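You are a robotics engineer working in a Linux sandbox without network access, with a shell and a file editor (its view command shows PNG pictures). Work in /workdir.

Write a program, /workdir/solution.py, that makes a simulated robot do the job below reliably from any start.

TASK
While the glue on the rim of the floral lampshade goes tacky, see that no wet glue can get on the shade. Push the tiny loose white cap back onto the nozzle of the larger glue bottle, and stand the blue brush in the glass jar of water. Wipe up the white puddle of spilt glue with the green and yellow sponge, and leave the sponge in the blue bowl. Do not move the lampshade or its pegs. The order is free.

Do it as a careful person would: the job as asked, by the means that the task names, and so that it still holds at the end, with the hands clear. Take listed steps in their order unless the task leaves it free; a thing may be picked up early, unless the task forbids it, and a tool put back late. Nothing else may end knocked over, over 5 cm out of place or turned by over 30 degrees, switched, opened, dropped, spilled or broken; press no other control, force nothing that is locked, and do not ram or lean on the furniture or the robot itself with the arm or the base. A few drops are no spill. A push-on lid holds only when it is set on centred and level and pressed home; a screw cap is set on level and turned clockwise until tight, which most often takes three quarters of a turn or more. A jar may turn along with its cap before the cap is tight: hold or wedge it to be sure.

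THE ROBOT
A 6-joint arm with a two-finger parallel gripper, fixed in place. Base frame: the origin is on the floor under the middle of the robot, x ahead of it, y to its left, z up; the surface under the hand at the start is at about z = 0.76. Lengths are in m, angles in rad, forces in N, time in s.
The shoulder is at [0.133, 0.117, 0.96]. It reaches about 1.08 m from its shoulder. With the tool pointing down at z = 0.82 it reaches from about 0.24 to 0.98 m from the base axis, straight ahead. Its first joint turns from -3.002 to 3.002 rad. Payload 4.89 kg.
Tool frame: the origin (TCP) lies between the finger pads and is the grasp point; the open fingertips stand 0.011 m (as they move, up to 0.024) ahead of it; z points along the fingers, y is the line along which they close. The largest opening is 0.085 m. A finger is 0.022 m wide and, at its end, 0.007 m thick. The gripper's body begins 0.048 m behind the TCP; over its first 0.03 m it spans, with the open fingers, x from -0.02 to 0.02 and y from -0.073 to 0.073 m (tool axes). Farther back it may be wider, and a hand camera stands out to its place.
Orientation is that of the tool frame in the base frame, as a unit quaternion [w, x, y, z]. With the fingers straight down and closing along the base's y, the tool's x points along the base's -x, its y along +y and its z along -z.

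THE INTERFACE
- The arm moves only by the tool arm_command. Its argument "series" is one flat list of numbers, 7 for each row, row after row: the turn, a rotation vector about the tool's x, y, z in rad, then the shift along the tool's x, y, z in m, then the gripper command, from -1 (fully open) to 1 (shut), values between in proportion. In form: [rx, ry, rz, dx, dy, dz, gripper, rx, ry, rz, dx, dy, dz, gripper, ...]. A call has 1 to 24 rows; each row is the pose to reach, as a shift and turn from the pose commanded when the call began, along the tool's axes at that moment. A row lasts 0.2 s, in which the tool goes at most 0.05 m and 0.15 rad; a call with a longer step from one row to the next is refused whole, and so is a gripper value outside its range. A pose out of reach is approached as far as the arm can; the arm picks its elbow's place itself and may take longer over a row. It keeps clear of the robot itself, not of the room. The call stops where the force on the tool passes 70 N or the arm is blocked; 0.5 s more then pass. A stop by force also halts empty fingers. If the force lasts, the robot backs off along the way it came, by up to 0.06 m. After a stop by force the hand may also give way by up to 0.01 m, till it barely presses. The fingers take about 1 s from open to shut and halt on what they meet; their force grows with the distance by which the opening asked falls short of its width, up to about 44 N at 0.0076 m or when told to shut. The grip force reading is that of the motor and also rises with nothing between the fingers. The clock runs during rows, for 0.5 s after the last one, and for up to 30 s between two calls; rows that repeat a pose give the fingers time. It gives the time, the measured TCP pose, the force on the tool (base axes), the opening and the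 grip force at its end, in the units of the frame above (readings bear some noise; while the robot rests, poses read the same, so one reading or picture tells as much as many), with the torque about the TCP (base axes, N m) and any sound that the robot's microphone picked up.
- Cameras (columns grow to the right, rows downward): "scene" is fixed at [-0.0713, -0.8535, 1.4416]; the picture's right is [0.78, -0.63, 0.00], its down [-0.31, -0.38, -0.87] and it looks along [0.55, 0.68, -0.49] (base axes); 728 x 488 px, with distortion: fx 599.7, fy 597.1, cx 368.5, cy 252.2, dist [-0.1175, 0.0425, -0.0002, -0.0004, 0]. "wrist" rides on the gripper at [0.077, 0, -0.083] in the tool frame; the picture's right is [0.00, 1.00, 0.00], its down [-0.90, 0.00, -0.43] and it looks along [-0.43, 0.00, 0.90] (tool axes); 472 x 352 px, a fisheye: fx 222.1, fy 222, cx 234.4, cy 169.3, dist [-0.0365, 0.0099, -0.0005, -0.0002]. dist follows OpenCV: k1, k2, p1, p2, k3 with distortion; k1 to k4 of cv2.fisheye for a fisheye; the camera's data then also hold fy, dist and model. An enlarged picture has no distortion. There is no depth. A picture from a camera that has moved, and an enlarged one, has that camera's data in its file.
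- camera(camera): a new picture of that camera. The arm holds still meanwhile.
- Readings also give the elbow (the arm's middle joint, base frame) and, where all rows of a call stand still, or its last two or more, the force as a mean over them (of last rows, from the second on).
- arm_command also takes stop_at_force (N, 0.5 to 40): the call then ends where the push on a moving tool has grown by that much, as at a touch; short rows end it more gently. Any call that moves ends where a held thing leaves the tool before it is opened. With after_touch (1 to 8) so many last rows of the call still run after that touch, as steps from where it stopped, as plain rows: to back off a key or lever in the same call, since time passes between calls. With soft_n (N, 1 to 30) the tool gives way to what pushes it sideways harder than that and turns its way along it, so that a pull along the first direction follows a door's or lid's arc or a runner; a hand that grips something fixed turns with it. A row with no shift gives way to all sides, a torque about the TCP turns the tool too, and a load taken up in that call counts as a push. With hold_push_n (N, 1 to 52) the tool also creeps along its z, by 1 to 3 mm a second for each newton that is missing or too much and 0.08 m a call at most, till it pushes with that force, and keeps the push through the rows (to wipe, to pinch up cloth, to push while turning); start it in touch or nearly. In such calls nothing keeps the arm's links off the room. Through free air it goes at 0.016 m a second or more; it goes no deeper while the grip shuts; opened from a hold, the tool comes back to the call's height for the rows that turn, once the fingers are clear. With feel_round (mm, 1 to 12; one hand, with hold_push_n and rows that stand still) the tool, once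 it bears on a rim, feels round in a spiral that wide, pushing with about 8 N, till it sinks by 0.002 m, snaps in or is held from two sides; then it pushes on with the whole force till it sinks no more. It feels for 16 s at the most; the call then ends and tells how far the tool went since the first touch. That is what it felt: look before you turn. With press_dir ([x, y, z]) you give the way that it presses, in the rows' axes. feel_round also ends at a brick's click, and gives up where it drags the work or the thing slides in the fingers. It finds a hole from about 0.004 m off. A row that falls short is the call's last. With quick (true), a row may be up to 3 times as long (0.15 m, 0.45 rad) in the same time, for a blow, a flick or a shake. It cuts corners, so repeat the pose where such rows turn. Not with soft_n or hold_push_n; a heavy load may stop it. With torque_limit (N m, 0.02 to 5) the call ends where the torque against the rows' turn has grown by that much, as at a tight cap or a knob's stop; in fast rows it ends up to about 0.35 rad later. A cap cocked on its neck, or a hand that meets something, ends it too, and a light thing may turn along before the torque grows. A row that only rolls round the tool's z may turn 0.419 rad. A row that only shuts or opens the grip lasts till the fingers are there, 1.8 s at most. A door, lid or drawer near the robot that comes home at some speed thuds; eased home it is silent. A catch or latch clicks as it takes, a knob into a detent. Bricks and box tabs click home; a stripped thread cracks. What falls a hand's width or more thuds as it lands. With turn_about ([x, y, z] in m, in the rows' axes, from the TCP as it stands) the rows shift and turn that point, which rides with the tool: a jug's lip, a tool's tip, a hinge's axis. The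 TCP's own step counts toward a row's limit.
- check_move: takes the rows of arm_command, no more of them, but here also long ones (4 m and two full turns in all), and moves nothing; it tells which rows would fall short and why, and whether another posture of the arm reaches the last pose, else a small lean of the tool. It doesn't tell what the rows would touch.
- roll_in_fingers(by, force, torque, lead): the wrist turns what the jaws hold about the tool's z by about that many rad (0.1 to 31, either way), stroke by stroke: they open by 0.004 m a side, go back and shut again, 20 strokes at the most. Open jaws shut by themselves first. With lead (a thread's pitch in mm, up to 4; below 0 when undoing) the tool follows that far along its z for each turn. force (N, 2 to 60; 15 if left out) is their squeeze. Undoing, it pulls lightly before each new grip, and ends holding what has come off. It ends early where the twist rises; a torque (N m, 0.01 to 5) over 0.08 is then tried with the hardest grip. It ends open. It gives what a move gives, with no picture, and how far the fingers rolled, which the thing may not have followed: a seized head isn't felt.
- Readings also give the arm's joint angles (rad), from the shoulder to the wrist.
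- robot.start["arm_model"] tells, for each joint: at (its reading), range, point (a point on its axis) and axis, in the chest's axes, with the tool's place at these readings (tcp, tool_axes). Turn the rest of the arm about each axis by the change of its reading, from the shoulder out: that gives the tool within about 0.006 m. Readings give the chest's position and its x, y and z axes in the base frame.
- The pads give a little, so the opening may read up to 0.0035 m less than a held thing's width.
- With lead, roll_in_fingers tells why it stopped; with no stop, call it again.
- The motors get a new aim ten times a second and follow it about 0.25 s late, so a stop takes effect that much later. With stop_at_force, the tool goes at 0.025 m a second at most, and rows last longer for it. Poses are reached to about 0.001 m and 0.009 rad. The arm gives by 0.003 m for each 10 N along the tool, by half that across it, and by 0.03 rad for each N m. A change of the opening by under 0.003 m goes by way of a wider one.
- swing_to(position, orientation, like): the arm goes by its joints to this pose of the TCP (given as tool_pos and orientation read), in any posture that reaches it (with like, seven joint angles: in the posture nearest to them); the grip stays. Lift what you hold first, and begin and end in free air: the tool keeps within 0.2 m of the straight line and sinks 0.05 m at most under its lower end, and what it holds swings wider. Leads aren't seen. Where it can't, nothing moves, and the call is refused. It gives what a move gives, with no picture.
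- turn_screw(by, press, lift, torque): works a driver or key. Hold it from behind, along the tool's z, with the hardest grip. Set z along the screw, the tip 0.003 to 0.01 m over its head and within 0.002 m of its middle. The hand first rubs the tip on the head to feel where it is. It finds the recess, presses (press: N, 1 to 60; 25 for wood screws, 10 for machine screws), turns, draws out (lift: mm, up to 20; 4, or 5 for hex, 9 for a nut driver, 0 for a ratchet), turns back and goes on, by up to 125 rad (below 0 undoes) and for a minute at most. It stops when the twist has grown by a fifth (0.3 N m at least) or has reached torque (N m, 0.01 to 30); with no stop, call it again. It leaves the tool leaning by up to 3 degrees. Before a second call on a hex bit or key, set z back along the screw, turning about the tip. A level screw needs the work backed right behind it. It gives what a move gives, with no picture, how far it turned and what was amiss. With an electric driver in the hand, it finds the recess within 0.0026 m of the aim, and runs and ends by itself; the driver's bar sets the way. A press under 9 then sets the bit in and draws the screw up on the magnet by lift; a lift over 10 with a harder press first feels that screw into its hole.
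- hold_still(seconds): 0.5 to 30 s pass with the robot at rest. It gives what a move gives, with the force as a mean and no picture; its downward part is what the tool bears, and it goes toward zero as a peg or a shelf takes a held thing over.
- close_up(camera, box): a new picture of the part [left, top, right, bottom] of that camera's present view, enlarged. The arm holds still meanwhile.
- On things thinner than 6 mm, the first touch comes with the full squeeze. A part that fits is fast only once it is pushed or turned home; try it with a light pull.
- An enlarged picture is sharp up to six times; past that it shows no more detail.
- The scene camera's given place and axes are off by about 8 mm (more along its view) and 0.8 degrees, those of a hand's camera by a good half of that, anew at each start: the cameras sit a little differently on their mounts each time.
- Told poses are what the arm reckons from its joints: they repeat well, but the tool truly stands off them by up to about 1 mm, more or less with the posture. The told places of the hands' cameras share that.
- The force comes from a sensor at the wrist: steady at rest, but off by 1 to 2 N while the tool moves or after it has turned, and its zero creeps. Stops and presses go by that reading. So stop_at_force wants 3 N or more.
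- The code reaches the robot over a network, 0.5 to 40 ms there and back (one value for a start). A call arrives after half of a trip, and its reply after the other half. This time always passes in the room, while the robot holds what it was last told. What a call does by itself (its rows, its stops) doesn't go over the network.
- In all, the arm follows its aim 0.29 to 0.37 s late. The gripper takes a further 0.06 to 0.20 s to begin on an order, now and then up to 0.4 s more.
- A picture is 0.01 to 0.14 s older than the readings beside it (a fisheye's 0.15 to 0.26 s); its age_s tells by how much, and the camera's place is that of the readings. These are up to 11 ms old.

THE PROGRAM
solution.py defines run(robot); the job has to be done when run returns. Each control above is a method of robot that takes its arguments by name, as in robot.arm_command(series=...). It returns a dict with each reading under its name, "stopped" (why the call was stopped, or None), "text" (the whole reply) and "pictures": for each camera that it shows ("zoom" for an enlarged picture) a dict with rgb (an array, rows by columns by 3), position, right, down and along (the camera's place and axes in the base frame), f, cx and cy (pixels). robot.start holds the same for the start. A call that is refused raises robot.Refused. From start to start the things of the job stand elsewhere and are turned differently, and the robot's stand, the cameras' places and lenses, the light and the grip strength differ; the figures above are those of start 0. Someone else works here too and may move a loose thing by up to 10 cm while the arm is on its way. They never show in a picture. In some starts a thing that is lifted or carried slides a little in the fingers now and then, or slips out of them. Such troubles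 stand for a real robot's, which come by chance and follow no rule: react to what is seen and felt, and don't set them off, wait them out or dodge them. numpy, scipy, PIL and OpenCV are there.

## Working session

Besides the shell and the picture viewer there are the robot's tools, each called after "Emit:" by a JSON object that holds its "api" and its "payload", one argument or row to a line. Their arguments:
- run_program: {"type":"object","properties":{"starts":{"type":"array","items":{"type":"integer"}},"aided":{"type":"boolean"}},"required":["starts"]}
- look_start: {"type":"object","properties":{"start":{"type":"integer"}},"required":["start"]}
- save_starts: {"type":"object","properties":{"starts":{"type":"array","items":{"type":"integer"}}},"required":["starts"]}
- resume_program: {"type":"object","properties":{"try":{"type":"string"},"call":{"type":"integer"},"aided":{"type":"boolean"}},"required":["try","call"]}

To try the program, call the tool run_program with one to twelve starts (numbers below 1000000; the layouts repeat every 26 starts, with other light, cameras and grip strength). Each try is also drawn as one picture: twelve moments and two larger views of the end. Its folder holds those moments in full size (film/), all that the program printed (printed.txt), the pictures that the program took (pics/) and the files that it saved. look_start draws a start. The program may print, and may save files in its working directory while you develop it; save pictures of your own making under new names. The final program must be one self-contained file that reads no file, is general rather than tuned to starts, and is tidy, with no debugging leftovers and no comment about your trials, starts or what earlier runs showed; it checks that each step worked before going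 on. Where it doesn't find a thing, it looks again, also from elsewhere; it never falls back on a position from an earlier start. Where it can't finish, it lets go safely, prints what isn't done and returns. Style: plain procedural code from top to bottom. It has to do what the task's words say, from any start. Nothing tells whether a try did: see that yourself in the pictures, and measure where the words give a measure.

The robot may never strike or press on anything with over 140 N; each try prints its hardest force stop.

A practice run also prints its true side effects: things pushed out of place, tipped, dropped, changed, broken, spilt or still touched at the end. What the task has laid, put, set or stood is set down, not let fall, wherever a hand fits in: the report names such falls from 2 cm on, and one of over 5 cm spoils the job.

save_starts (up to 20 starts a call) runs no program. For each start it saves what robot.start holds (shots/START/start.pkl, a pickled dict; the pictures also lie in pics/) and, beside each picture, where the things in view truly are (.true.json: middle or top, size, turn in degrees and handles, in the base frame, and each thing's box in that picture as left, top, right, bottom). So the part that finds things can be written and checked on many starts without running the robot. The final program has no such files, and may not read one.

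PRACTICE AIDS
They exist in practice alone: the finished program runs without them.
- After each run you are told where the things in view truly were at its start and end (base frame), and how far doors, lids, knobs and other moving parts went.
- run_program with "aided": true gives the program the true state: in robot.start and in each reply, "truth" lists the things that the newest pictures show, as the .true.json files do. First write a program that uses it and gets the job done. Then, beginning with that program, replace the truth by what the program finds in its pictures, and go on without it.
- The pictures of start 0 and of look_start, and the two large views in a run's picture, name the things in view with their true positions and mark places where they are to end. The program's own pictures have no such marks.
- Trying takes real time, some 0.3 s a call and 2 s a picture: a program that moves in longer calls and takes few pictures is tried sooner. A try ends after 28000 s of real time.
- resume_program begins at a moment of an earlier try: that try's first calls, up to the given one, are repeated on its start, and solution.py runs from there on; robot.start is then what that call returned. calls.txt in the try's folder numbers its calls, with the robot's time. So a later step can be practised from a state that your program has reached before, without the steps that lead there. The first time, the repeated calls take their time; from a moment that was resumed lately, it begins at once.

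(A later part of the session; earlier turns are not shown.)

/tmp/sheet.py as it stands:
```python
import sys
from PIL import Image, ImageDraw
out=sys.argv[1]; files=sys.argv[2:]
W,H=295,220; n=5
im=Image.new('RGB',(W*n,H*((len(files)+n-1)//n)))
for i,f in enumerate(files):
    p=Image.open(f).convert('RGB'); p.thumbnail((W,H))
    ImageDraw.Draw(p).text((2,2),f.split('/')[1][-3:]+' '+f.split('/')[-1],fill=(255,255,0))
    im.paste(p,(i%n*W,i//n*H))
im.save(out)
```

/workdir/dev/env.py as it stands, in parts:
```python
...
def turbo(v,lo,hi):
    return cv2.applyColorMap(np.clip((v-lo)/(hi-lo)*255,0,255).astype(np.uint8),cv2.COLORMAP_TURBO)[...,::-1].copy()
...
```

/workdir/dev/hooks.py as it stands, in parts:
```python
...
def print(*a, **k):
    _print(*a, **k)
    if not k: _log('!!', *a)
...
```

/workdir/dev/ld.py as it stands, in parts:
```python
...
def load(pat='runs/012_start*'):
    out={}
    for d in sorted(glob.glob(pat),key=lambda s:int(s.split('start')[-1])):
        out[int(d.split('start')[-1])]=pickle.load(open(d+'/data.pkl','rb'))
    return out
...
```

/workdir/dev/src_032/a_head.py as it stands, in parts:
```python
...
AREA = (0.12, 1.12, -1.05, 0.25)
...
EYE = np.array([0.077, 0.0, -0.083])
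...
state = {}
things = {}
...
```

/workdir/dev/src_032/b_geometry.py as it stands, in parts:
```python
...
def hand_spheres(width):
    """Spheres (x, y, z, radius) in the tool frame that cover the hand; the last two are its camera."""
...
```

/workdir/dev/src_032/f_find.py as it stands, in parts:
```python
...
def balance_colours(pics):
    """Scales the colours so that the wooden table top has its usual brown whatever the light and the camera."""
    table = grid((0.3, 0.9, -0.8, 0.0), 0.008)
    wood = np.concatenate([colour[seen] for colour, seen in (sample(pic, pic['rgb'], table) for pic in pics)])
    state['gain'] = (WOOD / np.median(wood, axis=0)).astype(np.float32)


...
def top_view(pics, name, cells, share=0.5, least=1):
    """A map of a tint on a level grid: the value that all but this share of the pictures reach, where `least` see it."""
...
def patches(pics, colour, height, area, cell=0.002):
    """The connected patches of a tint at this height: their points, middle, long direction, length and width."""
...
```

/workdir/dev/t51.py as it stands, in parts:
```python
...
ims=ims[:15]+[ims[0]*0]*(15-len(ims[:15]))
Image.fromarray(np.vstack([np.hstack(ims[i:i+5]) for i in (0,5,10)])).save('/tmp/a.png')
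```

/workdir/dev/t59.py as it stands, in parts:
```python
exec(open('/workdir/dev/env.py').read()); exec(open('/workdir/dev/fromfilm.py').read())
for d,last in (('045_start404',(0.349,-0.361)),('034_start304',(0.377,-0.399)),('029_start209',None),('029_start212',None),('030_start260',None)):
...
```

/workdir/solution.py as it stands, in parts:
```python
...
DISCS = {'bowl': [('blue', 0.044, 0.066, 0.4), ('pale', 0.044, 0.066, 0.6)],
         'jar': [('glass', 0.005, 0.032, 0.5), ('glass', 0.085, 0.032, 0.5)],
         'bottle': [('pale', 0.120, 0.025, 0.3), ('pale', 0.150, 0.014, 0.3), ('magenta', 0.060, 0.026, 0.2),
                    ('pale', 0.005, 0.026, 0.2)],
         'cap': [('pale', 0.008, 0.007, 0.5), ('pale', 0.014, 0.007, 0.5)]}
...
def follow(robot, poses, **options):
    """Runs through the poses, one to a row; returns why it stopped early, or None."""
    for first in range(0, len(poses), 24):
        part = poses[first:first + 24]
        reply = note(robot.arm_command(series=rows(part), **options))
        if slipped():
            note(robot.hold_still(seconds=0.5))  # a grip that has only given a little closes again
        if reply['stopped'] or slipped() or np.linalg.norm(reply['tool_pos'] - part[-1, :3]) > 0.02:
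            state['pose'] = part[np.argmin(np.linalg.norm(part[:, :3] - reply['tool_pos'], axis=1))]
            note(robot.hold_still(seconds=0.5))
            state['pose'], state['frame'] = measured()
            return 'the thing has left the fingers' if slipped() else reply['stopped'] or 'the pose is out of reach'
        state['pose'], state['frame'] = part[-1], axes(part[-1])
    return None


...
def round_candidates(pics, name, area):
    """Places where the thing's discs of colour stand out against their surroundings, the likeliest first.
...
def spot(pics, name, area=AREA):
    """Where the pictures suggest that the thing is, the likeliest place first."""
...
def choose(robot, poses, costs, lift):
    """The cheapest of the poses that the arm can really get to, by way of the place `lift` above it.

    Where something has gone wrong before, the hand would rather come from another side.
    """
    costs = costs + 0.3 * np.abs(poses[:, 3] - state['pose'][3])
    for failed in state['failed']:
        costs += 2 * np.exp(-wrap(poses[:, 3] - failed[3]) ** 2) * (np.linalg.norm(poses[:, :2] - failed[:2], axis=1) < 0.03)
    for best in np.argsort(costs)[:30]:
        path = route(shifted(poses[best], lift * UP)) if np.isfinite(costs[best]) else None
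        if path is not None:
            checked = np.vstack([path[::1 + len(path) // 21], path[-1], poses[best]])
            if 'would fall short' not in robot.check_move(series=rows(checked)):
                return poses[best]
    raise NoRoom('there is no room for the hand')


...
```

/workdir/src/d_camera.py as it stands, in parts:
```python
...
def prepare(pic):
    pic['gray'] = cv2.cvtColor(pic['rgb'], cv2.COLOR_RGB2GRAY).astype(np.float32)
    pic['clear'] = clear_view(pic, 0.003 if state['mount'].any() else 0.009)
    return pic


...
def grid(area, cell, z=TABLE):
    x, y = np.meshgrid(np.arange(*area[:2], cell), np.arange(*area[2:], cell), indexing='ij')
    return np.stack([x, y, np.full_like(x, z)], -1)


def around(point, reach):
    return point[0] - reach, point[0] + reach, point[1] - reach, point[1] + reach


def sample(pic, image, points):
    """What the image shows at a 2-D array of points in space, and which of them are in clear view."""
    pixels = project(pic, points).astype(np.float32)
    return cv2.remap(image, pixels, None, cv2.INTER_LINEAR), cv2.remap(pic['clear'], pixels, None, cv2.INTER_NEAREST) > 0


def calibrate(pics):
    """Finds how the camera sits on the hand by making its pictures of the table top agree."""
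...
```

```bash
cd /workdir && sed -n 62,195p solution.py; sed -n 976,1098p solution.py; awk '$2>990{print $1":"$2":"$4}' runs/050_start437/calls.txt | sed 's/arm_command/A/;s/check_move/C/;s/hold_still/H/' | tr '\n' ' '
```

```text
    """The hand cannot get to any of the poses that would do."""


# ---------------------------------------------------------------- the hand and the arm

def unit(v):
    return v / np.maximum(np.linalg.norm(v, axis=-1, keepdims=True), 1e-9)


def wrap(angle):
    return (angle + np.pi) % (2 * np.pi) - np.pi


def heading(yaw):
    return np.stack([np.cos(yaw), np.sin(yaw), 0 * yaw], -1)


def combinations(*values):
    return np.stack(np.meshgrid(*values, indexing='ij'), -1).reshape(-1, len(values))


def axes(pose):
    """The tool's x, y and z as columns."""
    c, s, ct, st = np.cos(pose[..., 3]), np.sin(pose[..., 3]), np.cos(pose[..., 4]), np.sin(pose[..., 4])
    rows = (-c * ct, -s, -c * st), (-s * ct, c, -s * st), (st, 0 * s, -ct)
    return np.stack([np.stack(row, -1) for row in rows], -2)


def pose_for(place, offset, yaw, tilt):
    """The poses that bring the point `offset` of the tool to `place`."""
    yaw, tilt = np.broadcast_arrays(yaw, tilt)
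    pose = np.stack([0 * yaw, 0 * yaw, 0 * yaw, yaw, tilt], -1).astype(float)
    pose[..., :3] = place - (axes(pose) @ np.asarray(offset, float)[..., None])[..., 0]
    return pose


def shifted(pose, by):
    pose = np.array(pose, float)
    pose[..., :3] += by
    return pose


def fingertip(width):
    """How far the fingertips stand ahead of the TCP at this opening."""
    return 0.024 - 0.057 * (1 - np.cos(np.arcsin((width / 2 - 0.006) / 0.057)))


def hand_spheres(width):
    """Spheres (x, y, z, radius) in the tool frame that cover the hand; the last two are its camera."""
    tip, y = fingertip(width), width / 2
    side = [(x, y + 0.0035, tip - z, 0.0048) for x in (-0.007, 0, 0.007) for z in (0.0045, 0.013, 0.022, 0.031)]
    side += [(0, y + 0.010, tip - 0.044, 0.015), (0, y + 0.020, tip - 0.056, 0.015),
             (0, y / 2 + 0.038, tip / 2 - 0.062, 0.015), (0, 0.054 + y / 10, -0.072, 0.016),
             (0, y / 2 + 0.010, tip / 2 - 0.062, 0.019), (0, 0.030, -0.085, 0.022)]
    body = [(0, 0, -0.068, 0.021), (0, 0, -0.105, 0.034), (0, 0, -0.135, 0.040), (0, 0, -0.170, 0.041),
            (0, 0, -0.205, 0.042), (-0.043, 0, -0.088, 0.018), (-0.043, 0, -0.110, 0.018),
            (0.052, 0, -0.115, 0.015), (0.083, 0, -0.095, 0.022)]
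    return np.array(side + [(a, -b, c, r) for a, b, c, r in side] + body)


def load_spheres():
    """Spheres in the tool frame that cover what the hand holds."""
    held = state['held']
    if not held:
        return np.zeros((0, 4))
    if held['name'] == 'sponge':
        return combinations(held['at'][0] + np.array([-0.03, -0.01, 0.01, 0.03]), (-0.015, 0.015), (0.016,), (0.018,))
    height, radius = np.array(SHAPES[held['name']]).T
    steps = np.arange(0.004, height[-1], 0.007)
    return np.c_[held['at'] + np.outer(steps, held['axis']), np.interp(steps, height, radius)]


def measure_arm(start):
    """The lengths of the arm's links, from its model."""
    model = start['arm_model']
    real = [any(axis) for axis in model['axis']]
    point, side = np.array(model['point'])[real], np.array(model['axis'][1])
    flat = point - np.outer(point @ side, side)
    outward = np.array(model['axis'][-2])
    centre = point[4] + outward * ((point[5] - point[4]) @ outward)
    return {'base': point[0] + start['chest position'], 'upper': np.linalg.norm(flat[2] - flat[1]),
            'fore': np.linalg.norm(flat[3] - flat[2]), 'offset': (point[4] - point[0]) @ side,
            'wrist': np.linalg.norm(centre - point[4]), 'hand': np.linalg.norm(model['tcp'] - centre),
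            'roll': model['range'][-1][1]}


def arm_spheres(poses):
    """Centres of spheres that cover the elbow, the forearm and the wrist, and whether each pose is within reach."""
    arm, frame = state['arm'], axes(poses)
    centre = poses[:, :3] - arm['hand'] * frame[..., 2] - arm['base']
    radius = np.maximum(np.hypot(centre[:, 0], centre[:, 1]), 0.15)
    swing = np.arctan2(centre[:, 1], centre[:, 0]) - np.arcsin(arm['offset'] / radius)
    ahead, side = heading(swing), heading(swing + np.pi / 2)
    back = unit(np.cross(side, frame[..., 2]))
    joint = centre + arm['wrist'] * back
    wrist = joint - arm['offset'] * side
    span = np.linalg.norm(wrist, axis=1)
    bend = (span ** 2 + arm['upper'] ** 2 - arm['fore'] ** 2) / (2 * span * arm['upper'])
    rise = np.arctan2(wrist[:, 2], np.sum(wrist * ahead, 1)) + np.arccos(np.clip(bend, -1, 1))
    elbow = arm['upper'] * (np.cos(rise)[:, None] * ahead + np.sin(rise)[:, None] * UP)
    roll = np.arctan2(-np.sum(back * frame[..., 1], 1), np.sum(back * frame[..., 0], 1))
    roll = swing - poses[:, 3] + wrap(roll - swing + poses[:, 3])
    reached = ((span < arm['upper'] + arm['fore'] - 0.012) & (span > 0.14) & (radius > 0.18)
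               & (np.abs(roll) < arm['roll'] - 0.08) & (np.abs(np.sum(side * frame[..., 2], 1)) < 0.85))
    spheres = [elbow + 0.145 * side, elbow, (wrist + joint) / 2, joint, centre]
    spheres += [elbow + (wrist - elbow) * k for k in (0.4, 0.55, 0.7, 0.85, 1)]
    return np.stack(spheres, 1) + arm['base'], reached


# ---------------------------------------------------------------- moving

def note(reply):
    state['reply'] = reply
    state['heard'] += str(reply.get('heard') or '')
    return reply


def measured():
    """The pose that the arm reports, with its yaw counted on from the commanded one."""
    frame = Rotation.from_quat(np.roll(state['reply']['orientation'], -1)).as_matrix()
    yaw = state['pose'][3] + wrap(np.arctan2(-frame[0, 1], frame[1, 1]) - state['pose'][3])
    return np.r_[state['reply']['tool_pos'], yaw, np.arctan2(frame[2, 0], -frame[2, 2])], frame


def line(start, end, step=0.04, turn=0.13):
    change = end - start
    count = int(np.ceil(max(np.linalg.norm(change[:3]) / step, np.linalg.norm(change[3:]) / turn, 1)))
    return start + change * np.linspace(0, 1, count + 1)[1:, None]


def rows(poses):
    turns = Rotation.from_matrix(state['frame'].T @ axes(poses)).as_rotvec()
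    for i in range(1, len(turns)):
        if np.linalg.norm(turns[i] - turns[i - 1]) > np.pi:
def plan_sponge_grasp(robot, lift):
    sponge = things['sponge']
    yaw, askew, along, aside = combinations(branches(sponge['axis']), (0, -0.1, 0.1),
                                            (0, -0.008, 0.008, -0.016, 0.016), (0, -0.003, 0.003)).T
    poses = pose_for(sponge['at'] + 0.032 * UP, np.c_[along, aside, 0 * along], yaw + askew, 0.0)
    costs = 15 * np.abs(askew) + 200 * np.abs(along) + 400 * np.abs(aside)
    return choose(robot, poses, costs + rate(poses, hand_spheres(state['opening']), ['sponge'], lift), lift)


def take_sponge(robot):
    set_fingers(robot, 0.076)
    pose = hover_over(robot, 'sponge', plan_sponge_grasp, 0.10)
    move(robot, shifted(pose, 0.03 * UP))
    if touch(robot, pose, 6, 0.005):
        raise Setback('the fingers met something on their way down round the sponge')
    close_on(robot, 'sponge', 0.045, 0.04, 0.055)
    move(robot, shifted(pose, 0.06 * UP))


def plan_wiping(robot, glue):
    """A loop of poses that rubs the sponge over as much of the glue as there is room for."""
    middle, loops, costs = np.r_[glue[:, :2].mean(0), TABLE + 0.031], [], []
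    sponge = state['held']['at'] * (1, 0, 0)
    spots = combinations(np.arange(-0.072, 0.073, 0.008), np.arange(-0.072, 0.073, 0.008), (0,))
    for yaw in YAWS[::2]:
        frame = axes(np.array([0, 0, 0, yaw, 0]))
        local = ((glue - middle) @ frame)[:, :2]
        centre, half = (local.max(0) + local.min(0)) / 2, np.maximum(np.ptp(local, axis=0) / 2 - (0.032, 0.010), (0.004, 0.02))
        corners = centre + half * np.array([(0, 0), (1, -1), (1, 1), (-1, 1), (-1, -1), (0, 0)])
        wanted = np.concatenate([np.linspace(a, b, 12) for a, b in zip(corners, corners[1:])])
        poses = pose_for(middle + spots @ frame.T, sponge, np.full(len(spots), yaw), 0.0)
        gaps = clearance(poses, tool_spheres(), down=True)
        free = gaps > 0.008
        if free.any():
            apart, nearest = cKDTree(spots[free, :2]).query(wanted)
            path = np.where(apart[:, None] < 0.006, wanted, spots[free, :2][nearest])
            missed = cKDTree(path / (0.04, 0.024)).query(local / (0.04, 0.024), p=np.inf)[0] > 1
            loops.append(pose_for(middle + path @ frame[:, :2].T, sponge, np.full(len(path), yaw), 0.0))
            costs.append(60 * missed.mean() - 100 * min(gaps[free][nearest].min(), 0.025))
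    if not loops:
        raise NoRoom('there is no room for the sponge at the puddle')
    first = choose(robot, np.array([loop[0] for loop in loops]), np.array(costs), 0.05)
    return next(loop for loop in loops if np.array_equal(loop[0], first))


def rub(robot, glue):
    """Sets the sponge on the glue, lets it soak, and rubs it round slowly under a light push."""
    loop = plan_wiping(robot, glue)
    travel(robot, shifted(loop[0], 0.05 * UP))
    move(robot, shifted(loop[0], 0.028 * UP))
    if not touch(robot, shifted(loop[0], -0.006 * UP), 3):
        raise Setback('the sponge did not meet the table')
    loop[:, 2] = max(state['pose'][2] - 0.006, TABLE + 0.026)
    move(robot, loop[0], 0.002)
    note(robot.hold_still(seconds=4))
    lengths = np.r_[0, np.cumsum(np.linalg.norm(np.diff(loop, axis=0), axis=1))]
    even = np.column_stack([np.interp(np.arange(0, lengths[-1], 0.004), lengths, part) for part in loop.T])
    stopped = follow(robot, np.tile(even, (3, 1)))
    if stopped:
        raise Setback(f'the wiping ended early: {stopped}')
    move(robot, shifted(state['pose'], 0.06 * UP), 0.02)


def glue_left(robot):
    """The white specks and smears that lie wholly on the bare wood in and round the puddle's place."""
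    puddle = things['puddle']
    zoom = enlarge(robot, look_at(robot, 'puddle', puddle['at'], 0.28), puddle['glue'], 0.045)
    cells = grid(around(puddle['at'], 0.13), 0.001)
    colour, seen = sample(zoom, zoom['rgb'] * state['gain'], cells)
    r, _, b = np.moveaxis(cv2.GaussianBlur(colour, (0, 0), 0.8), -1, 0)
    near = seen & (cKDTree(puddle['glue']).query(cells, distance_upper_bound=0.05)[0] < 0.045)
    near &= busy_places(but='puddle').query(cells[..., :2], distance_upper_bound=0.02)[0] > 0.004
    white = (b > 0.78 * r) & (b - 0.55 * r > np.percentile((b - 0.55 * r)[near], 30) + 34)
    return cells[white & ~ndimage.binary_propagation(white & ~near, mask=white)]


def wipe_puddle(robot):
    if 'puddle' not in things:
        search(robot, 'puddle')
    if not state['held']:
        take_sponge(robot)
    puddle = things['puddle']
    for _ in range(3):
        rub(robot, puddle.get('left', puddle['glue']))
        puddle['left'] = glue_left(robot)
        if len(puddle['left']) < 4:
            return
    raise Setback('there is still glue on the table')


def plan_sponge_release(robot, lift):
    yaw, tilt = combinations(YAWS, (0.0, -0.1, -0.2, -0.3)).T
    poses = pose_for(things['bowl']['at'] + 0.02 * UP, (state['held']['at'][0], 0, 0.016), yaw, tilt)
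    return choose(robot, poses, rate(poses, hand_spheres(0.07), ['bowl'], lift) - 15 * tilt, lift)


def sponge_in_bowl(robot):
    """The sponge is green or, once soaked, pale; either way it hides the blue of the bowl's bottom."""
    bowl = things['bowl']['at']
    pics, cells = look_round(robot, 'bowl', bowl + 0.045 * UP, 0.22, 2), grid(around(bowl, 0.02), 0.002, TABLE + 0.045)
    light = np.maximum(top_view(pics, 'pale', cells), top_view(pics, 'green', cells))
    return np.mean((light > 0.3) & (top_view(pics, 'blue', cells, 1) < 0.6)) > 0.7


def leave_sponge(robot):
    if 'bowl' not in things:
        search(robot, 'bowl')
    if not state['held']:
        if 'sponge' not in things and sponge_in_bowl(robot):
            return
        take_sponge(robot)
    pose = hover_over(robot, 'bowl', plan_sponge_release, 0.075)
    move(robot, shifted(pose, 0.055 * UP))
    touch(robot, shifted(pose, -0.002 * UP), 3, 0.005)
    confirm(robot, 'bowl', 0.015)
    let_go(robot)
    move(robot, shifted(pose, 0.10 * UP))
    if not sponge_in_bowl(robot):
        raise Setback('the sponge does not show in the bowl')


# ---------------------------------------------------------------- the cap and the brush

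939:990.8:H 940:990.8:camera 941:990.8:C 942:992.1:A 943:993.1:H 944:993.1:camera 945:993.1:C 946:994.0:A 947:995.0:H 948:995.0:camera 949:996.2:A 950:996.3:C 951:1000.3:A 952:1001.3:H 953:1001.3:camera 954:1001.7:C 955:1007.3:A 956:1008.3:A 957:1009.3:H 958:1009.3:camera 959:1009.4:C 960:1013.1:A 961:1014.1:H 962:1014.1:camera 963:1015.9:C 964:1017.5:A 965:1018.5:H 966:1018.5:camera 967:1018.6:close_up 968:1018.7:C 969:1022.3:A 970:1023.3:H 971:1023.3:camera 972:1023.4:close_up 973:1026.7:C 974:1030.0:A 975:1031.0:H 976:1031.0:camera 977:1031.0:close_up 978:1033.3:C 979:1034.2:A 980:1035.3:A 981:1038.3:A 982:1039.3:H 983:1040.1:A 984:1041.1:H 985:1041.1:camera 986:1043.0:A 987:1045.1:A 988:1046.6:H 989:1047.4:A 990:1048.9:H 991:1049.8:A 992:1050.6:C 993:1053.2:A 994:1057.8:A 995:1058.8:H 996:1060.2:A 997:1061.7:A 998:1061.7:C 999:1065.4:A 1000:1066.4:H 1001:1066.4:camera 1002:1066.5:C 1003:1067.7:A 1004:1068.7:H 1005:1068.7:camera 1006:1068.8:C 1007:1069.6:A 1008:1070.6:H 1009:1070.6:camera 1010:1071.9:A 1011:1072.0:C 1012:1075.4:A 1013:1076.4:H 1014:1076.5:camera 1015:1076.5:C 1016:1080.6:A 1017:1081.6:H 1018:1081.6:camera 1019:1081.6:C 1020:1085.3:A 1021:1086.3:H 1022:1086.3:camera 1023:1087.6:C 1024:1089.3:A 1025:1090.3:H 1026:1090.3:camera 1027:1090.3:close_up 1028:1090.4:C 1029:1094.2:A 1030:1095.2:H 1031:1095.2:camera 1032:1095.2:close_up 1033:1097.5:C 1034:1099.7:A 1035:1100.7:H 1036:1100.7:camera 1037:1100.7:close_up 1038:1102.5:C 1039:1103.3:A 1040:1104.3:A 1041:1107.2:A 1042:1108.2:H 1043:1109.0:A 1044:1110.0:H 1045:1110.0:camera 1046:1112.0:A 1047:1113.2:A 1048:1114.7:H 1049:1115.5:A 1050:1117.0:H 1051:1117.9:A 1052:1118.6:C 1053:1120.8:A 1054:1125.5:A 1055:1126.5:H 1056:1127.9:A 1057:1129.3:A 1058:1131.7:A 
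```

```bash
cd /workdir && cat > dev/fromrun.py <<'E'
"""exec after env.py: rebuilds the survey of a run of a final build from its pictures"""
import json
from PIL import Image
def load_pic(path, width=0.085):
    j=json.load(open(path[:-4]+'.json'))
    p={k:(np.array(v) if isinstance(v,list) else v) for k,v in j.items()}
    p['rgb']=np.array(Image.open(path).convert('RGB'))
    Rc=np.c_[p['right'],p['down'],p['along']]; a=np.arctan2(0.4326,0.9015)
    M=np.array([[0,1,0],[-np.cos(a),0,-np.sin(a)],[-np.sin(a),0,np.cos(a)]]).T
    R=Rc@M.T; p['pose']=np.r_[p['position']-R@EYE,np.arctan2(-R[0,1],R[1,1]),np.arctan2(R[2,0],-R[2,2])]
    p['hand']=hand_spheres(width)[:-2]
    return p
def survey_of(d):
    state.clear(); things.clear(); state.update(held=None,last={},failed=[],mount=np.zeros(6))
    pics=[load_pic(f) for f in sorted(glob.glob(d+'/pics/*_wrist.png'),key=lambda f:int(os.path.basename(f).split('_')[0]))[1:29]]
    if os.path.exists(d+'/mount3.npy'): state['mount']=np.load(d+'/mount3.npy')
    else: calibrate([prepare(p) for p in pics]); np.save(d+'/mount3.npy',state['mount'])
    pics=[prepare(p) for p in pics]; balance_colours(pics)
    return pics
E
cat > dev/t60.py <<'E'
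exec(open('/workdir/dev/env.py').read()); exec(open('/workdir/dev/fromrun.py').read())
d='runs/050_start437'; pics=survey_of(d); print(state['mount'].round(4),state['gain'])
for patch in patches(pics,'white',0.0,AREA):
    if patch['area']<0.0008: continue
    hull = cv2.contourArea(cv2.convexHull(patch['points'][:, :2].astype(np.float32)))
    rounded = 1 - hull / (patch['length'] * patch['width'])
    cells = grid(around(patch['at'], patch['length'] / 2 + 0.03), 0.002)
    far = cKDTree(patch['points']).query(cells)[0]
    flat = top_view(pics, 'white', cells, 0.2)[far < 0.002].mean()
    bare = np.maximum(top_view(pics, 'pale', cells, 0.7), top_view(pics, 'gaudy', cells, 0.7)) < 0.5
    print(patch['at'].round(3),'area %.4f L %.3f W %.3f round %.2f flat %.2f bare %.2f'%(patch['area'],patch['length'],patch['width'],rounded,flat,bare[(far > 0.008) & (far < 0.022)].mean()))
cells=grid((0.38,0.66,-0.72,-0.40),0.001)
ims=[]
col=np.nanmedian([np.where(s[...,None],c,np.nan) for c,s in (sample(p,p['rgb'].astype(np.float32),cells) for p in pics)],axis=0)
ims.append(np.nan_to_num(col).astype(np.uint8))
for n,sh in (('white',0.5),('white',0.2),('pale',0.7),('gaudy',0.7),('pale',0.3)): ims.append(turbo(top_view(pics,n,cells,sh),0,1))
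Image.fromarray(np.vstack([np.hstack(ims[:3]),np.hstack(ims[3:])])).save('/tmp/a.png')
E
python3 dev/t60.py 2>&1 | grep -v Warn; nproc
```

```text
[ 0.0003 -0.0007  0.0073  0.0138 -0.005  -0.0066] [0.5349794 0.5049505 0.4857143]
2
```

View /tmp/a.png

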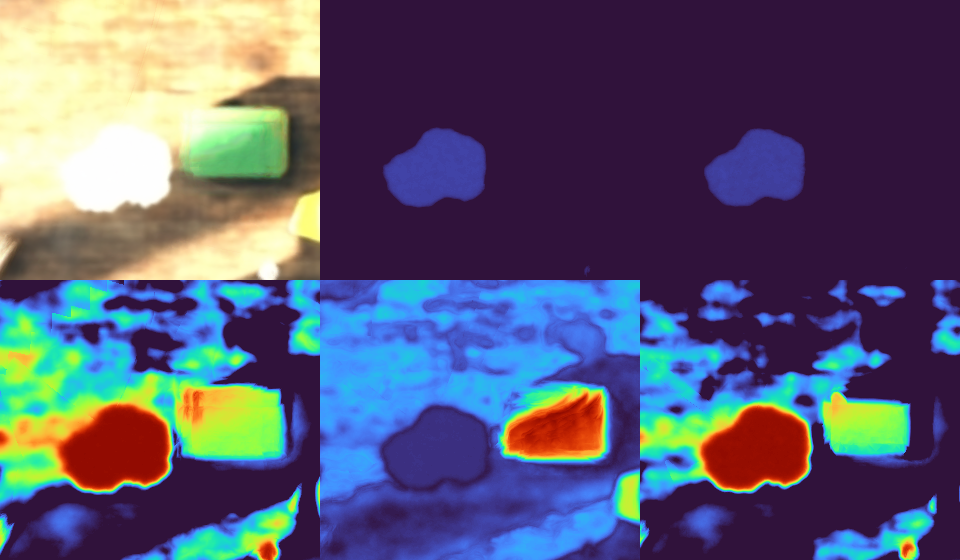

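```bash
cd /workdir && cat > dev/t61.py <<'E'
import glob,json,numpy as np
from PIL import Image
rows={}
for f in glob.glob('runs/*/pics/000_wrist.png')+glob.glob('shots/*/pics/*wrist.png'):
    s=int(f.split('start')[-1].split('/')[0]) if 'runs' in f else int(f.split('/')[1])
    im=np.array(Image.open(f).convert('RGB'))[20:200,110:360].reshape(-1,3)
    rows[s]=(np.median(im,axis=0),(im.max(1)>250).mean(),im.mean())
for s,(m,c,a) in sorted(rows.items(),key=lambda k:-k[1][2]): print(s,int(m[0]),'%.2f'%c,end=' | ')
E
python3 dev/t61.py; echo; a=runs/050_start437/pics; ls $a | grep png | tail -42 | tr '\n' ' '; python3 /tmp/sheet.py /tmp/a.png $a/000_wrist.png $a/025_wrist.png $a/039_wrist.png $a/052_wrist.png $a/080_wrist.png $(ls $a/*.png | awk -F/ '{split($4,n,"_"); print n[1]+0, $0}' | sort -n | tail -30 | cut -d' ' -f2 | sed -n '1p;2p;3p;4p;6p;8p;10p;12p;14p;15p;16p;22p;24p;28p;30p')
```

```text
437 250 0.55 | 12 162 0.00 | 11 168 0.00 | 43 141 0.01 | 6 140 0.00 | 422 138 0.00 | 424 164 0.04 | 306 147 0.06 | 271 144 0.00 | 403 158 0.00 | 433 166 0.00 | 269 160 0.02 | 52 138 0.01 | 10 145 0.00 | 260 134 0.00 | 232 137 0.00 | 22 122 0.00 | 421 151 0.01 | 9 147 0.00 | 138 151 0.13 | 299 128 0.00 | 303 144 0.00 | 304 165 0.04 | 233 126 0.00 | 426 121 0.00 | 412 147 0.00 | 78 162 0.14 | 300 120 0.00 | 21 159 0.03 | 7 123 0.00 | 309 120 0.00 | 28 159 0.05 | 23 141 0.01 | 24 137 0.00 | 416 129 0.10 | 305 149 0.00 | 17 151 0.00 | 431 152 0.09 | 409 162 0.01 | 13 158 0.05 | 401 152 0.06 | 436 144 0.00 | 418 114 0.00 | 218 113 0.00 | 427 119 0.12 | 411 152 0.01 | 230 140 0.00 | 419 132 0.00 | 212 152 0.00 | 19 148 0.00 | 214 118 0.00 | 18 152 0.00 | 8 118 0.00 | 262 138 0.00 | 423 111 0.09 | 430 120 0.06 | 434 128 0.01 | 263 138 0.09 | 402 144 0.03 | 435 113 0.00 | 298 142 0.06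 | 420 137 0.05 | 406 124 0.11 | 302 109 0.06 | 415 112 0.00 | 404 110 0.00 | 425 125 0.00 | 2 133 0.02 | 4 131 0.12 | 429 144 0.04 | 25 133 0.09 | 0 97 0.06 | 267 126 0.07 | 410 135 0.00 | 428 135 0.00 | 3 136 0.00 | 15 116 0.00 | 307 118 0.00 | 48 101 0.10 | 407 120 0.01 | 26 125 0.00 | 405 109 0.05 | 5 132 0.00 | 16 109 0.00 | 414 86 0.00 | 1 94 0.00 | 408 127 0.00 | 400 134 0.00 | 301 112 0.03 | 432 102 0.00 | 14 113 0.00 | 417 106 0.00 | 213 118 0.00 | 209 108 0.00 | 294 117 0.00 | 127 113 0.00 | 20 106 0.00 | 413 109 0.00 | 104 80 0.00 | 
801_wrist.png 804_wrist.png 807_wrist.png 811_wrist.png 814_wrist.png 817_wrist.png 820_wrist.png 828_wrist.png 829_zoom.png 835_wrist.png 841_wrist.png 842_zoom.png 850_wrist.png 856_wrist.png 860_wrist.png 864_wrist.png 865_zoom.png 869_wrist.png 870_zoom.png 875_wrist.png 876_zoom.png 883_wrist.png 889_wrist.png 890_zoom.png 908_wrist.png 909_zoom.png 917_wrist.png 933_wrist.png 937_wrist.png 941_wrist.png 946_wrist.png 950_wrist.png 954_wrist.png 958_wrist.png 959_zoom.png 963_wrist.png 964_zoom.png 968_wrist.png 969_zoom.png 978_wrist.png 993_wrist.png 997_wrist.png Traceback (most recent call last):
  File "/tmp/sheet.py", line 7, in <module>
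    p=Image.open(f).convert('RGB'); p.thumbnail((W,H))
      ~~~~~~~~~~^^^
    fp = builtins.open(filename, "rb")
FileNotFoundError: [Errno 2] No such file or directory: 'runs/050_start437/pics/052_wrist.png'
```

View /tmp/a.png

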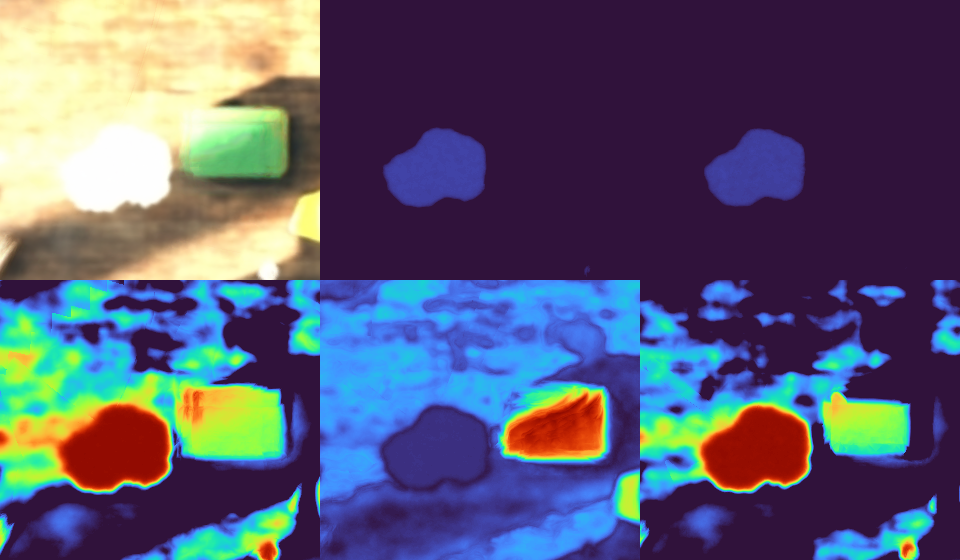

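```bash
cd /workdir && a=runs/050_start437/pics; L=$(ls $a/*.png | awk -F/ '{split($4,n,"_"); print n[1]+0, $0}' | sort -n | cut -d' ' -f2); python3 /tmp/sheet.py /tmp/a.png $(echo "$L" | sed -n '1p;2p;9p;13p;25p') $a/{842_zoom,850_wrist,865_zoom,890_zoom,909_zoom,917_wrist,933_wrist,950_wrist,959_zoom,969_zoom,978_wrist,993_wrist}.png $(echo "$L" | tail -28 | sed -n '8p;10p;12p;14p;16p;24p;26p;28p'); echo "$L" | tail -28 | xargs -n1 basename | tr '\n' ' '; awk '$2>890 && $2<991{print $1":"$2":"$4}' runs/050_start437/calls.txt | sed 's/arm_command/A/;s/check_move/C/;s/hold_still/H/' | tr '\n' ' '
```

```text
969_zoom.png 978_wrist.png 993_wrist.png 997_wrist.png 1001_wrist.png 1006_wrist.png 1011_wrist.png 1015_wrist.png 1020_wrist.png 1021_zoom.png 1025_wrist.png 1026_zoom.png 1030_wrist.png 1031_zoom.png 1039_wrist.png 1055_wrist.png 1059_wrist.png 1064_wrist.png 1069_wrist.png 1073_wrist.png 1077_wrist.png 1081_wrist.png 1082_zoom.png 1086_wrist.png 1087_zoom.png 1091_wrist.png 1092_zoom.png 1100_wrist.png 856:890.1:H 857:890.1:camera 858:890.1:close_up 859:892.3:C 860:893.2:A 861:894.2:A 862:897.0:A 863:898.0:H 864:898.8:A 865:899.8:H 866:899.8:camera 867:901.6:A 868:902.8:A 869:904.4:H 870:905.2:A 871:906.7:H 872:907.5:A 873:908.3:C 874:910.0:A 875:914.2:A 876:915.4:A 877:916.8:A 878:916.9:C 879:920.5:A 880:921.5:H 881:921.5:camera 882:921.6:C 883:922.9:A 884:923.9:H 885:923.9:camera 886:924.0:C 887:924.8:A 888:925.8:H 889:925.9:camera 890:927.1:A 891:927.1:C 892:930.6:A 893:931.6:H 894:931.6:camera 895:931.7:C 896:935.3:A 897:936.3:H 898:936.3:camera 899:936.4:C 900:940.1:A 901:941.1:H 902:941.1:camera 903:942.9:C 904:944.5:A 905:945.5:H 906:945.5:camera 907:945.6:close_up 908:945.7:C 909:949.3:A 910:950.3:H 911:950.3:camera 912:950.4:close_up 913:953.3:C 914:956.2:A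 915:957.2:H 916:957.2:camera 917:957.2:close_up 918:959.1:C 919:960.0:A 920:961.0:A 921:963.8:A 922:964.8:H 923:965.6:A 924:966.6:H 925:966.6:camera 926:968.6:A 927:969.9:A 928:971.4:H 929:972.2:A 930:973.7:H 931:974.5:A 932:975.5:C 933:977.8:A 934:982.0:A 935:983.2:A 936:984.6:A 937:984.7:C 938:989.7:A 939:990.8:H 940:990.8:camera 941:990.8:C 
```

View /tmp/a.png

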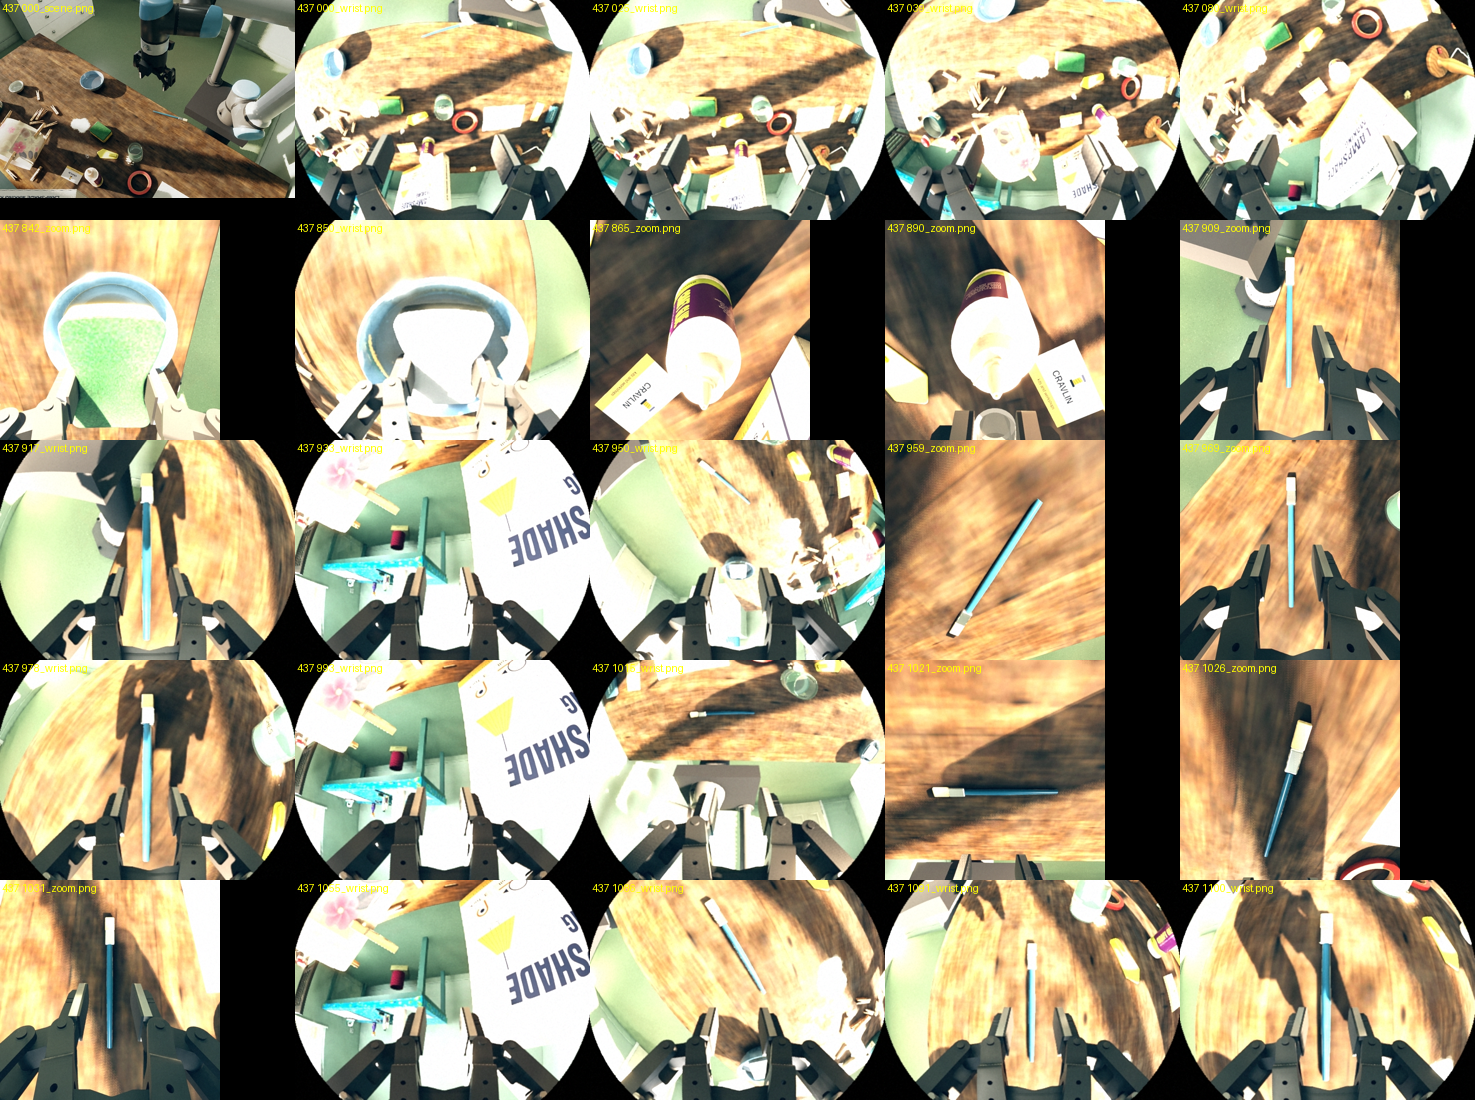

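```bash
cd /workdir && sed -n 482,577p solution.py; cat > dev/t62.py <<'E'
exec(open('/workdir/dev/env.py').read()); exec(open('/workdir/dev/fromrun.py').read())
d='runs/050_start437'; pics=survey_of(d)
for name in ('bottle','jar','bowl','sponge','brush','cap','puddle'):
    if name in DISCS: print('  cand',[(round(float(c),2),p[:2].round(2).tolist()) for c,p in round_candidates(pics,name,AREA)[:8]])
    g=spot(pics,name); print(name,[(t['at'][:2].round(3).tolist(),round(float(t['score']),3),round(float(t.get('fit',0)),2)) for t in g[:5]])
    if g: things[name]=g[0]
E
python3 dev/t62.py
```

```text
def rings(name, foot, axis=UP):
    """Circles about the thing's axis that give its shape."""
    height, radius = np.array(SHAPES[name]).T[..., None, None]
    across = unit(np.cross(axis, np.eye(3)[np.argmin(np.abs(axis))]))
    angle = np.linspace(0, 2 * np.pi, 32, endpoint=False)[:, None]
    return foot + height * axis + radius * (np.cos(angle) * across + np.sin(angle) * np.cross(axis, across))


def edges(pic, colour, blur):
    """As complex numbers: the way in which the tint grows at each pixel, and the doubled angle of any change in colour."""
    if (colour, blur) not in pic:
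        image = np.dstack([tint(pic, colour), np.sqrt(pic['rgb'] * state['gain']) / 6])
        down, right = np.gradient(cv2.GaussianBlur(image, (0, 0), blur), axis=(0, 1))
        slope, faint = right + 1j * down, (0.2 / blur) ** 2
        pic[colour, blur] = np.dstack([slope[..., 0] / np.sqrt(np.abs(slope[..., 0]) ** 2 + faint),
                                       np.sum(slope ** 2, 2) / (np.sum(np.abs(slope) ** 2, 2) + faint)]).astype(np.complex64)
    return pic[colour, blur]


def outline(pic, shape):
    """The pixels along the shape's outline that are in clear view, their inward normals, and their share."""
    corners = np.round(16 * np.clip(project(pic, shape), -999, 1999)).astype(np.int32)
    mask = np.zeros_like(pic['clear'])
    for pair in zip(corners, corners[1:]):
        cv2.fillConvexPoly(mask, cv2.convexHull(np.concatenate(pair)), 1, shift=4)
    contours = cv2.findContours(mask, cv2.RETR_EXTERNAL, cv2.CHAIN_APPROX_NONE)[0]
    contour = contours[0][:, 0] if contours else np.zeros((1, 2), int)
    normal = unit(np.roll(contour, -2, 0) - np.roll(contour, 2, 0))[:, ::-1] * (1, -1)
    shown = (pic['clear'][contour[:, 1], contour[:, 0]] > 0) & np.all((contour > 1) & (contour + 2 < mask.shape[::-1]), 1)
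    return contour[shown], normal[shown], shown.mean()


def support(pic, shape, colour, blur):
    """How well the edges in the picture follow the outline of a shape of this tint, from 0 to 1."""
    pixels, normal, share = outline(pic, shape)
    slopes = edges(pic, colour, blur)[pixels[:, 1], pixels[:, 0]]
    growing, changing = (slopes * (normal @ (1, -1j))[:, None] ** (1, 2)).real.T
    return np.mean(np.maximum(growing, -0.5 * growing) + changing) / 2 if share > 0.5 else 0.0


def fit_outline(pics, shape, colour, steps, rounds):
    """Adjusts the parameters of shape() from zero till its outline fits the pictures; gives them and how well it fits."""
    def misfit(values):
        return -np.mean([support(pic, shape(values), colour, blur) for pic, blur in zip(pics, blurs)])

    best, size = np.zeros(len(steps)), np.array(steps)
    middle = shape(best).mean((0, 1))
    for _ in range(rounds):
        blurs = [round(np.clip(0.5 * size[0] * pic['f'] / np.linalg.norm(middle - pic['position']), 1.5, 12))
                 for pic in pics]
        options = {'initial_simplex': np.vstack([best, best + np.diag(size)]), 'maxfev': 14 * len(best), 'xatol': 0, 'fatol': 0}
        best = minimize(misfit, best, method='Nelder-Mead', options=options).x
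        size /= 2
    return best, -misfit(best)


# ---------------------------------------------------------------- where each thing is

def stands(thing):
    return thing['axis'][2] > 0.999


def fit_round(pics, name, thing, rounds, aloft=False):
    """Shifts a round thing till it fits the pictures; turns it unless it stands, and lifts and tips it if it is aloft."""
    half = SHAPES[name][-1][0] / 2

    def moved(values):
        x, y, turn, z, tip = np.pad(values, (0, 5 - len(values)))
        axis = unit(Rotation.from_rotvec(turn / half * UP).apply(thing['axis']) + tip / half * UP)
        return {'at': thing['at'] + (x, y, z) + half * (thing['axis'] - axis), 'axis': axis}

    steps = np.full(5 if aloft else 2 if stands(thing) else 3, 0.0045)
    values, fit = fit_outline(pics, lambda values: rings(name, *moved(values).values()),
                              'aqua' if name == 'jar' else 'pale', steps, rounds)
    return dict(moved(values), fit=fit)


def fit_loose_cap(pics, cap):
    """A cap that has been dropped or pushed may stand, or lie any way round."""
    half = SHAPES['cap'][-1][0] / 2
    middle = (cap['at'] + half * cap['axis']) * (1, 1, 0) + TABLE * UP
    ways = [cap, {'at': middle, 'axis': UP}]
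    ways += [{'at': middle + RESTS['cap'] * UP - half * axis, 'axis': axis} for axis in heading(np.arange(6) * np.pi / 3)]
    return max((fit_round(pics, 'cap', way, 2) for way in ways), key=lambda way: way['fit'])


def spot_round(pics, name, area):
    """Likely places of a round thing, judged by colour and outline in several pictures."""
    for colour, foot in round_candidates(pics, name, area)[:5]:
        views = [pic for pic in pics if outline(pic, rings(name, foot))[2] > 0.7]
        views = sorted(views, key=lambda pic: np.linalg.norm(pic['position'] - foot))[:8]
        if views:
            views, thing = views[::1 + len(views) // 5], {'at': foot, 'axis': UP}
            thing = fit_loose_cap(views, thing) if name == 'cap' and name in state['last'] else fit_round(views, name, thing, 2)
            yield dict(thing, score=colour * thing['fit'] ** 2)

  cand [(0.36, [0.71, -0.34]), (0.26, [0.54, 0.19]), (0.24, [0.54, -0.07]), (0.23, [0.86, -0.77]), (0.23, [0.18, 0.1]), (0.22, [0.54, -0.01]), (0.21, [1.02, -0.51]), (0.21, [0.77, -0.77])]
bottle [([0.706, -0.336], 0.118, 0.57), ([0.554, -0.081], 0.024, 0.31), ([0.544, 0.184], 0.005, 0.13), ([0.19, 0.032], 0.004, 0.14), ([0.86, -0.764], 0.001, 0.05)]
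  cand [(0.4, [0.18, -1.05]), (0.37, [0.98, -0.54]), (0.35, [0.2, 0.12]), (0.33, [0.55, 0.23]), (0.33, [0.21, 0.25]), (0.31, [0.98, 0.16]), (0.26, [1.03, -0.64]), (0.26, [0.12, -0.81])]
jar [([0.975, -0.546], 0.037, 0.32), ([0.212, 0.112], 0.032, 0.3), ([0.582, 0.206], 0.013, 0.2), ([0.191, 0.27], 0.01, 0.18), ([0.183, -1.045], 0.005, 0.11)]
  cand [(0.54, [0.32, -0.73]), (0.34, [0.57, 0.0]), (0.33, [0.58, -0.04]), (0.3, [0.76, -1.05]), (0.22, [0.53, -0.61]), (0.22, [0.96, -0.78]), (0.22, [0.84, -0.81]), (0.21, [0.84, -0.3])]
bowl [([0.321, -0.731], 0.195, 0.6), ([0.567, 0.011], 0.035, 0.32), ([0.783, -1.076], 0.031, 0.32), ([0.573, -0.044], 0.025, 0.28), ([0.52, -0.595], 0.012, 0.24)]
sponge [([0.521, -0.479], -0.011, 0.0)]
brush [([0.209, -0.174], 1.61, 0.0), ([0.279, -0.384], 1.003, 0.0)]
  cand [(0.44, [0.65, -0.45]), (0.33, [0.21, -0.19]), (0.31, [0.58, -0.75]), (0.3, [0.58, -0.14]), (0.29, [0.56, -0.17]), (0.29, [0.93, -0.95]), (0.27, [0.73, -0.84]), (0.27, [0.88, -0.58])]
cap [([0.65, -0.452], 0.152, 0.59), ([0.587, -0.139], 0.099, 0.57), ([0.214, -0.184], 0.087, 0.52), ([0.58, -0.754], 0.077, 0.5), ([0.562, -0.163], 0.042, 0.38)]
puddle []
```

Emit:
{"api": "save_starts", "payload": {
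  "starts": [1000,1001,1002,1003,1004,1005,1006,1007,1008,1009,1010,1011,1012,1013,1014,1015,1016,1017,1018,1019]
}}

```text
shots/1000: start.pkl, pics/000_scene.true.json, pics/000_wrist.true.json
shots/1001: start.pkl, pics/000_scene.true.json, pics/000_wrist.true.json
shots/1002: start.pkl, pics/000_scene.true.json, pics/000_wrist.true.json
shots/1003: start.pkl, pics/000_scene.true.json, pics/000_wrist.true.json
shots/1004: start.pkl, pics/000_scene.true.json, pics/000_wrist.true.json
shots/1005: start.pkl, pics/000_scene.true.json, pics/000_wrist.true.json
shots/1006: start.pkl, pics/000_scene.true.json, pics/000_wrist.true.json
shots/1007: start.pkl, pics/000_scene.true.json, pics/000_wrist.true.json
shots/1008: start.pkl, pics/000_scene.true.json, pics/000_wrist.true.json
shots/1009: start.pkl, pics/000_scene.true.json, pics/000_wrist.true.json
shots/1010: start.pkl, pics/000_scene.true.json, pics/000_wrist.true.json
shots/1011: start.pkl, pics/000_scene.true.json, pics/000_wrist.true.json
shots/1012: start.pkl, pics/000_scene.true.json, pics/000_wrist.true.json
shots/1013: start.pkl, pics/000_scene.true.json, pics/000_wrist.true.json
shots/1014: start.pkl, pics/000_scene.true.json, pics/000_wrist.true.json
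shots/1015: start.pkl, pics/000_scene.true.json, pics/000_wrist.true.json
shots/1016: start.pkl, pics/000_scene.true.json, pics/000_wrist.true.json
shots/1017: start.pkl, pics/000_scene.true.json, pics/000_wrist.true.json
shots/1018: start.pkl, pics/000_scene.true.json, pics/000_wrist.true.json
shots/1019: start.pkl, pics/000_scene.true.json, pics/000_wrist.true.json
```

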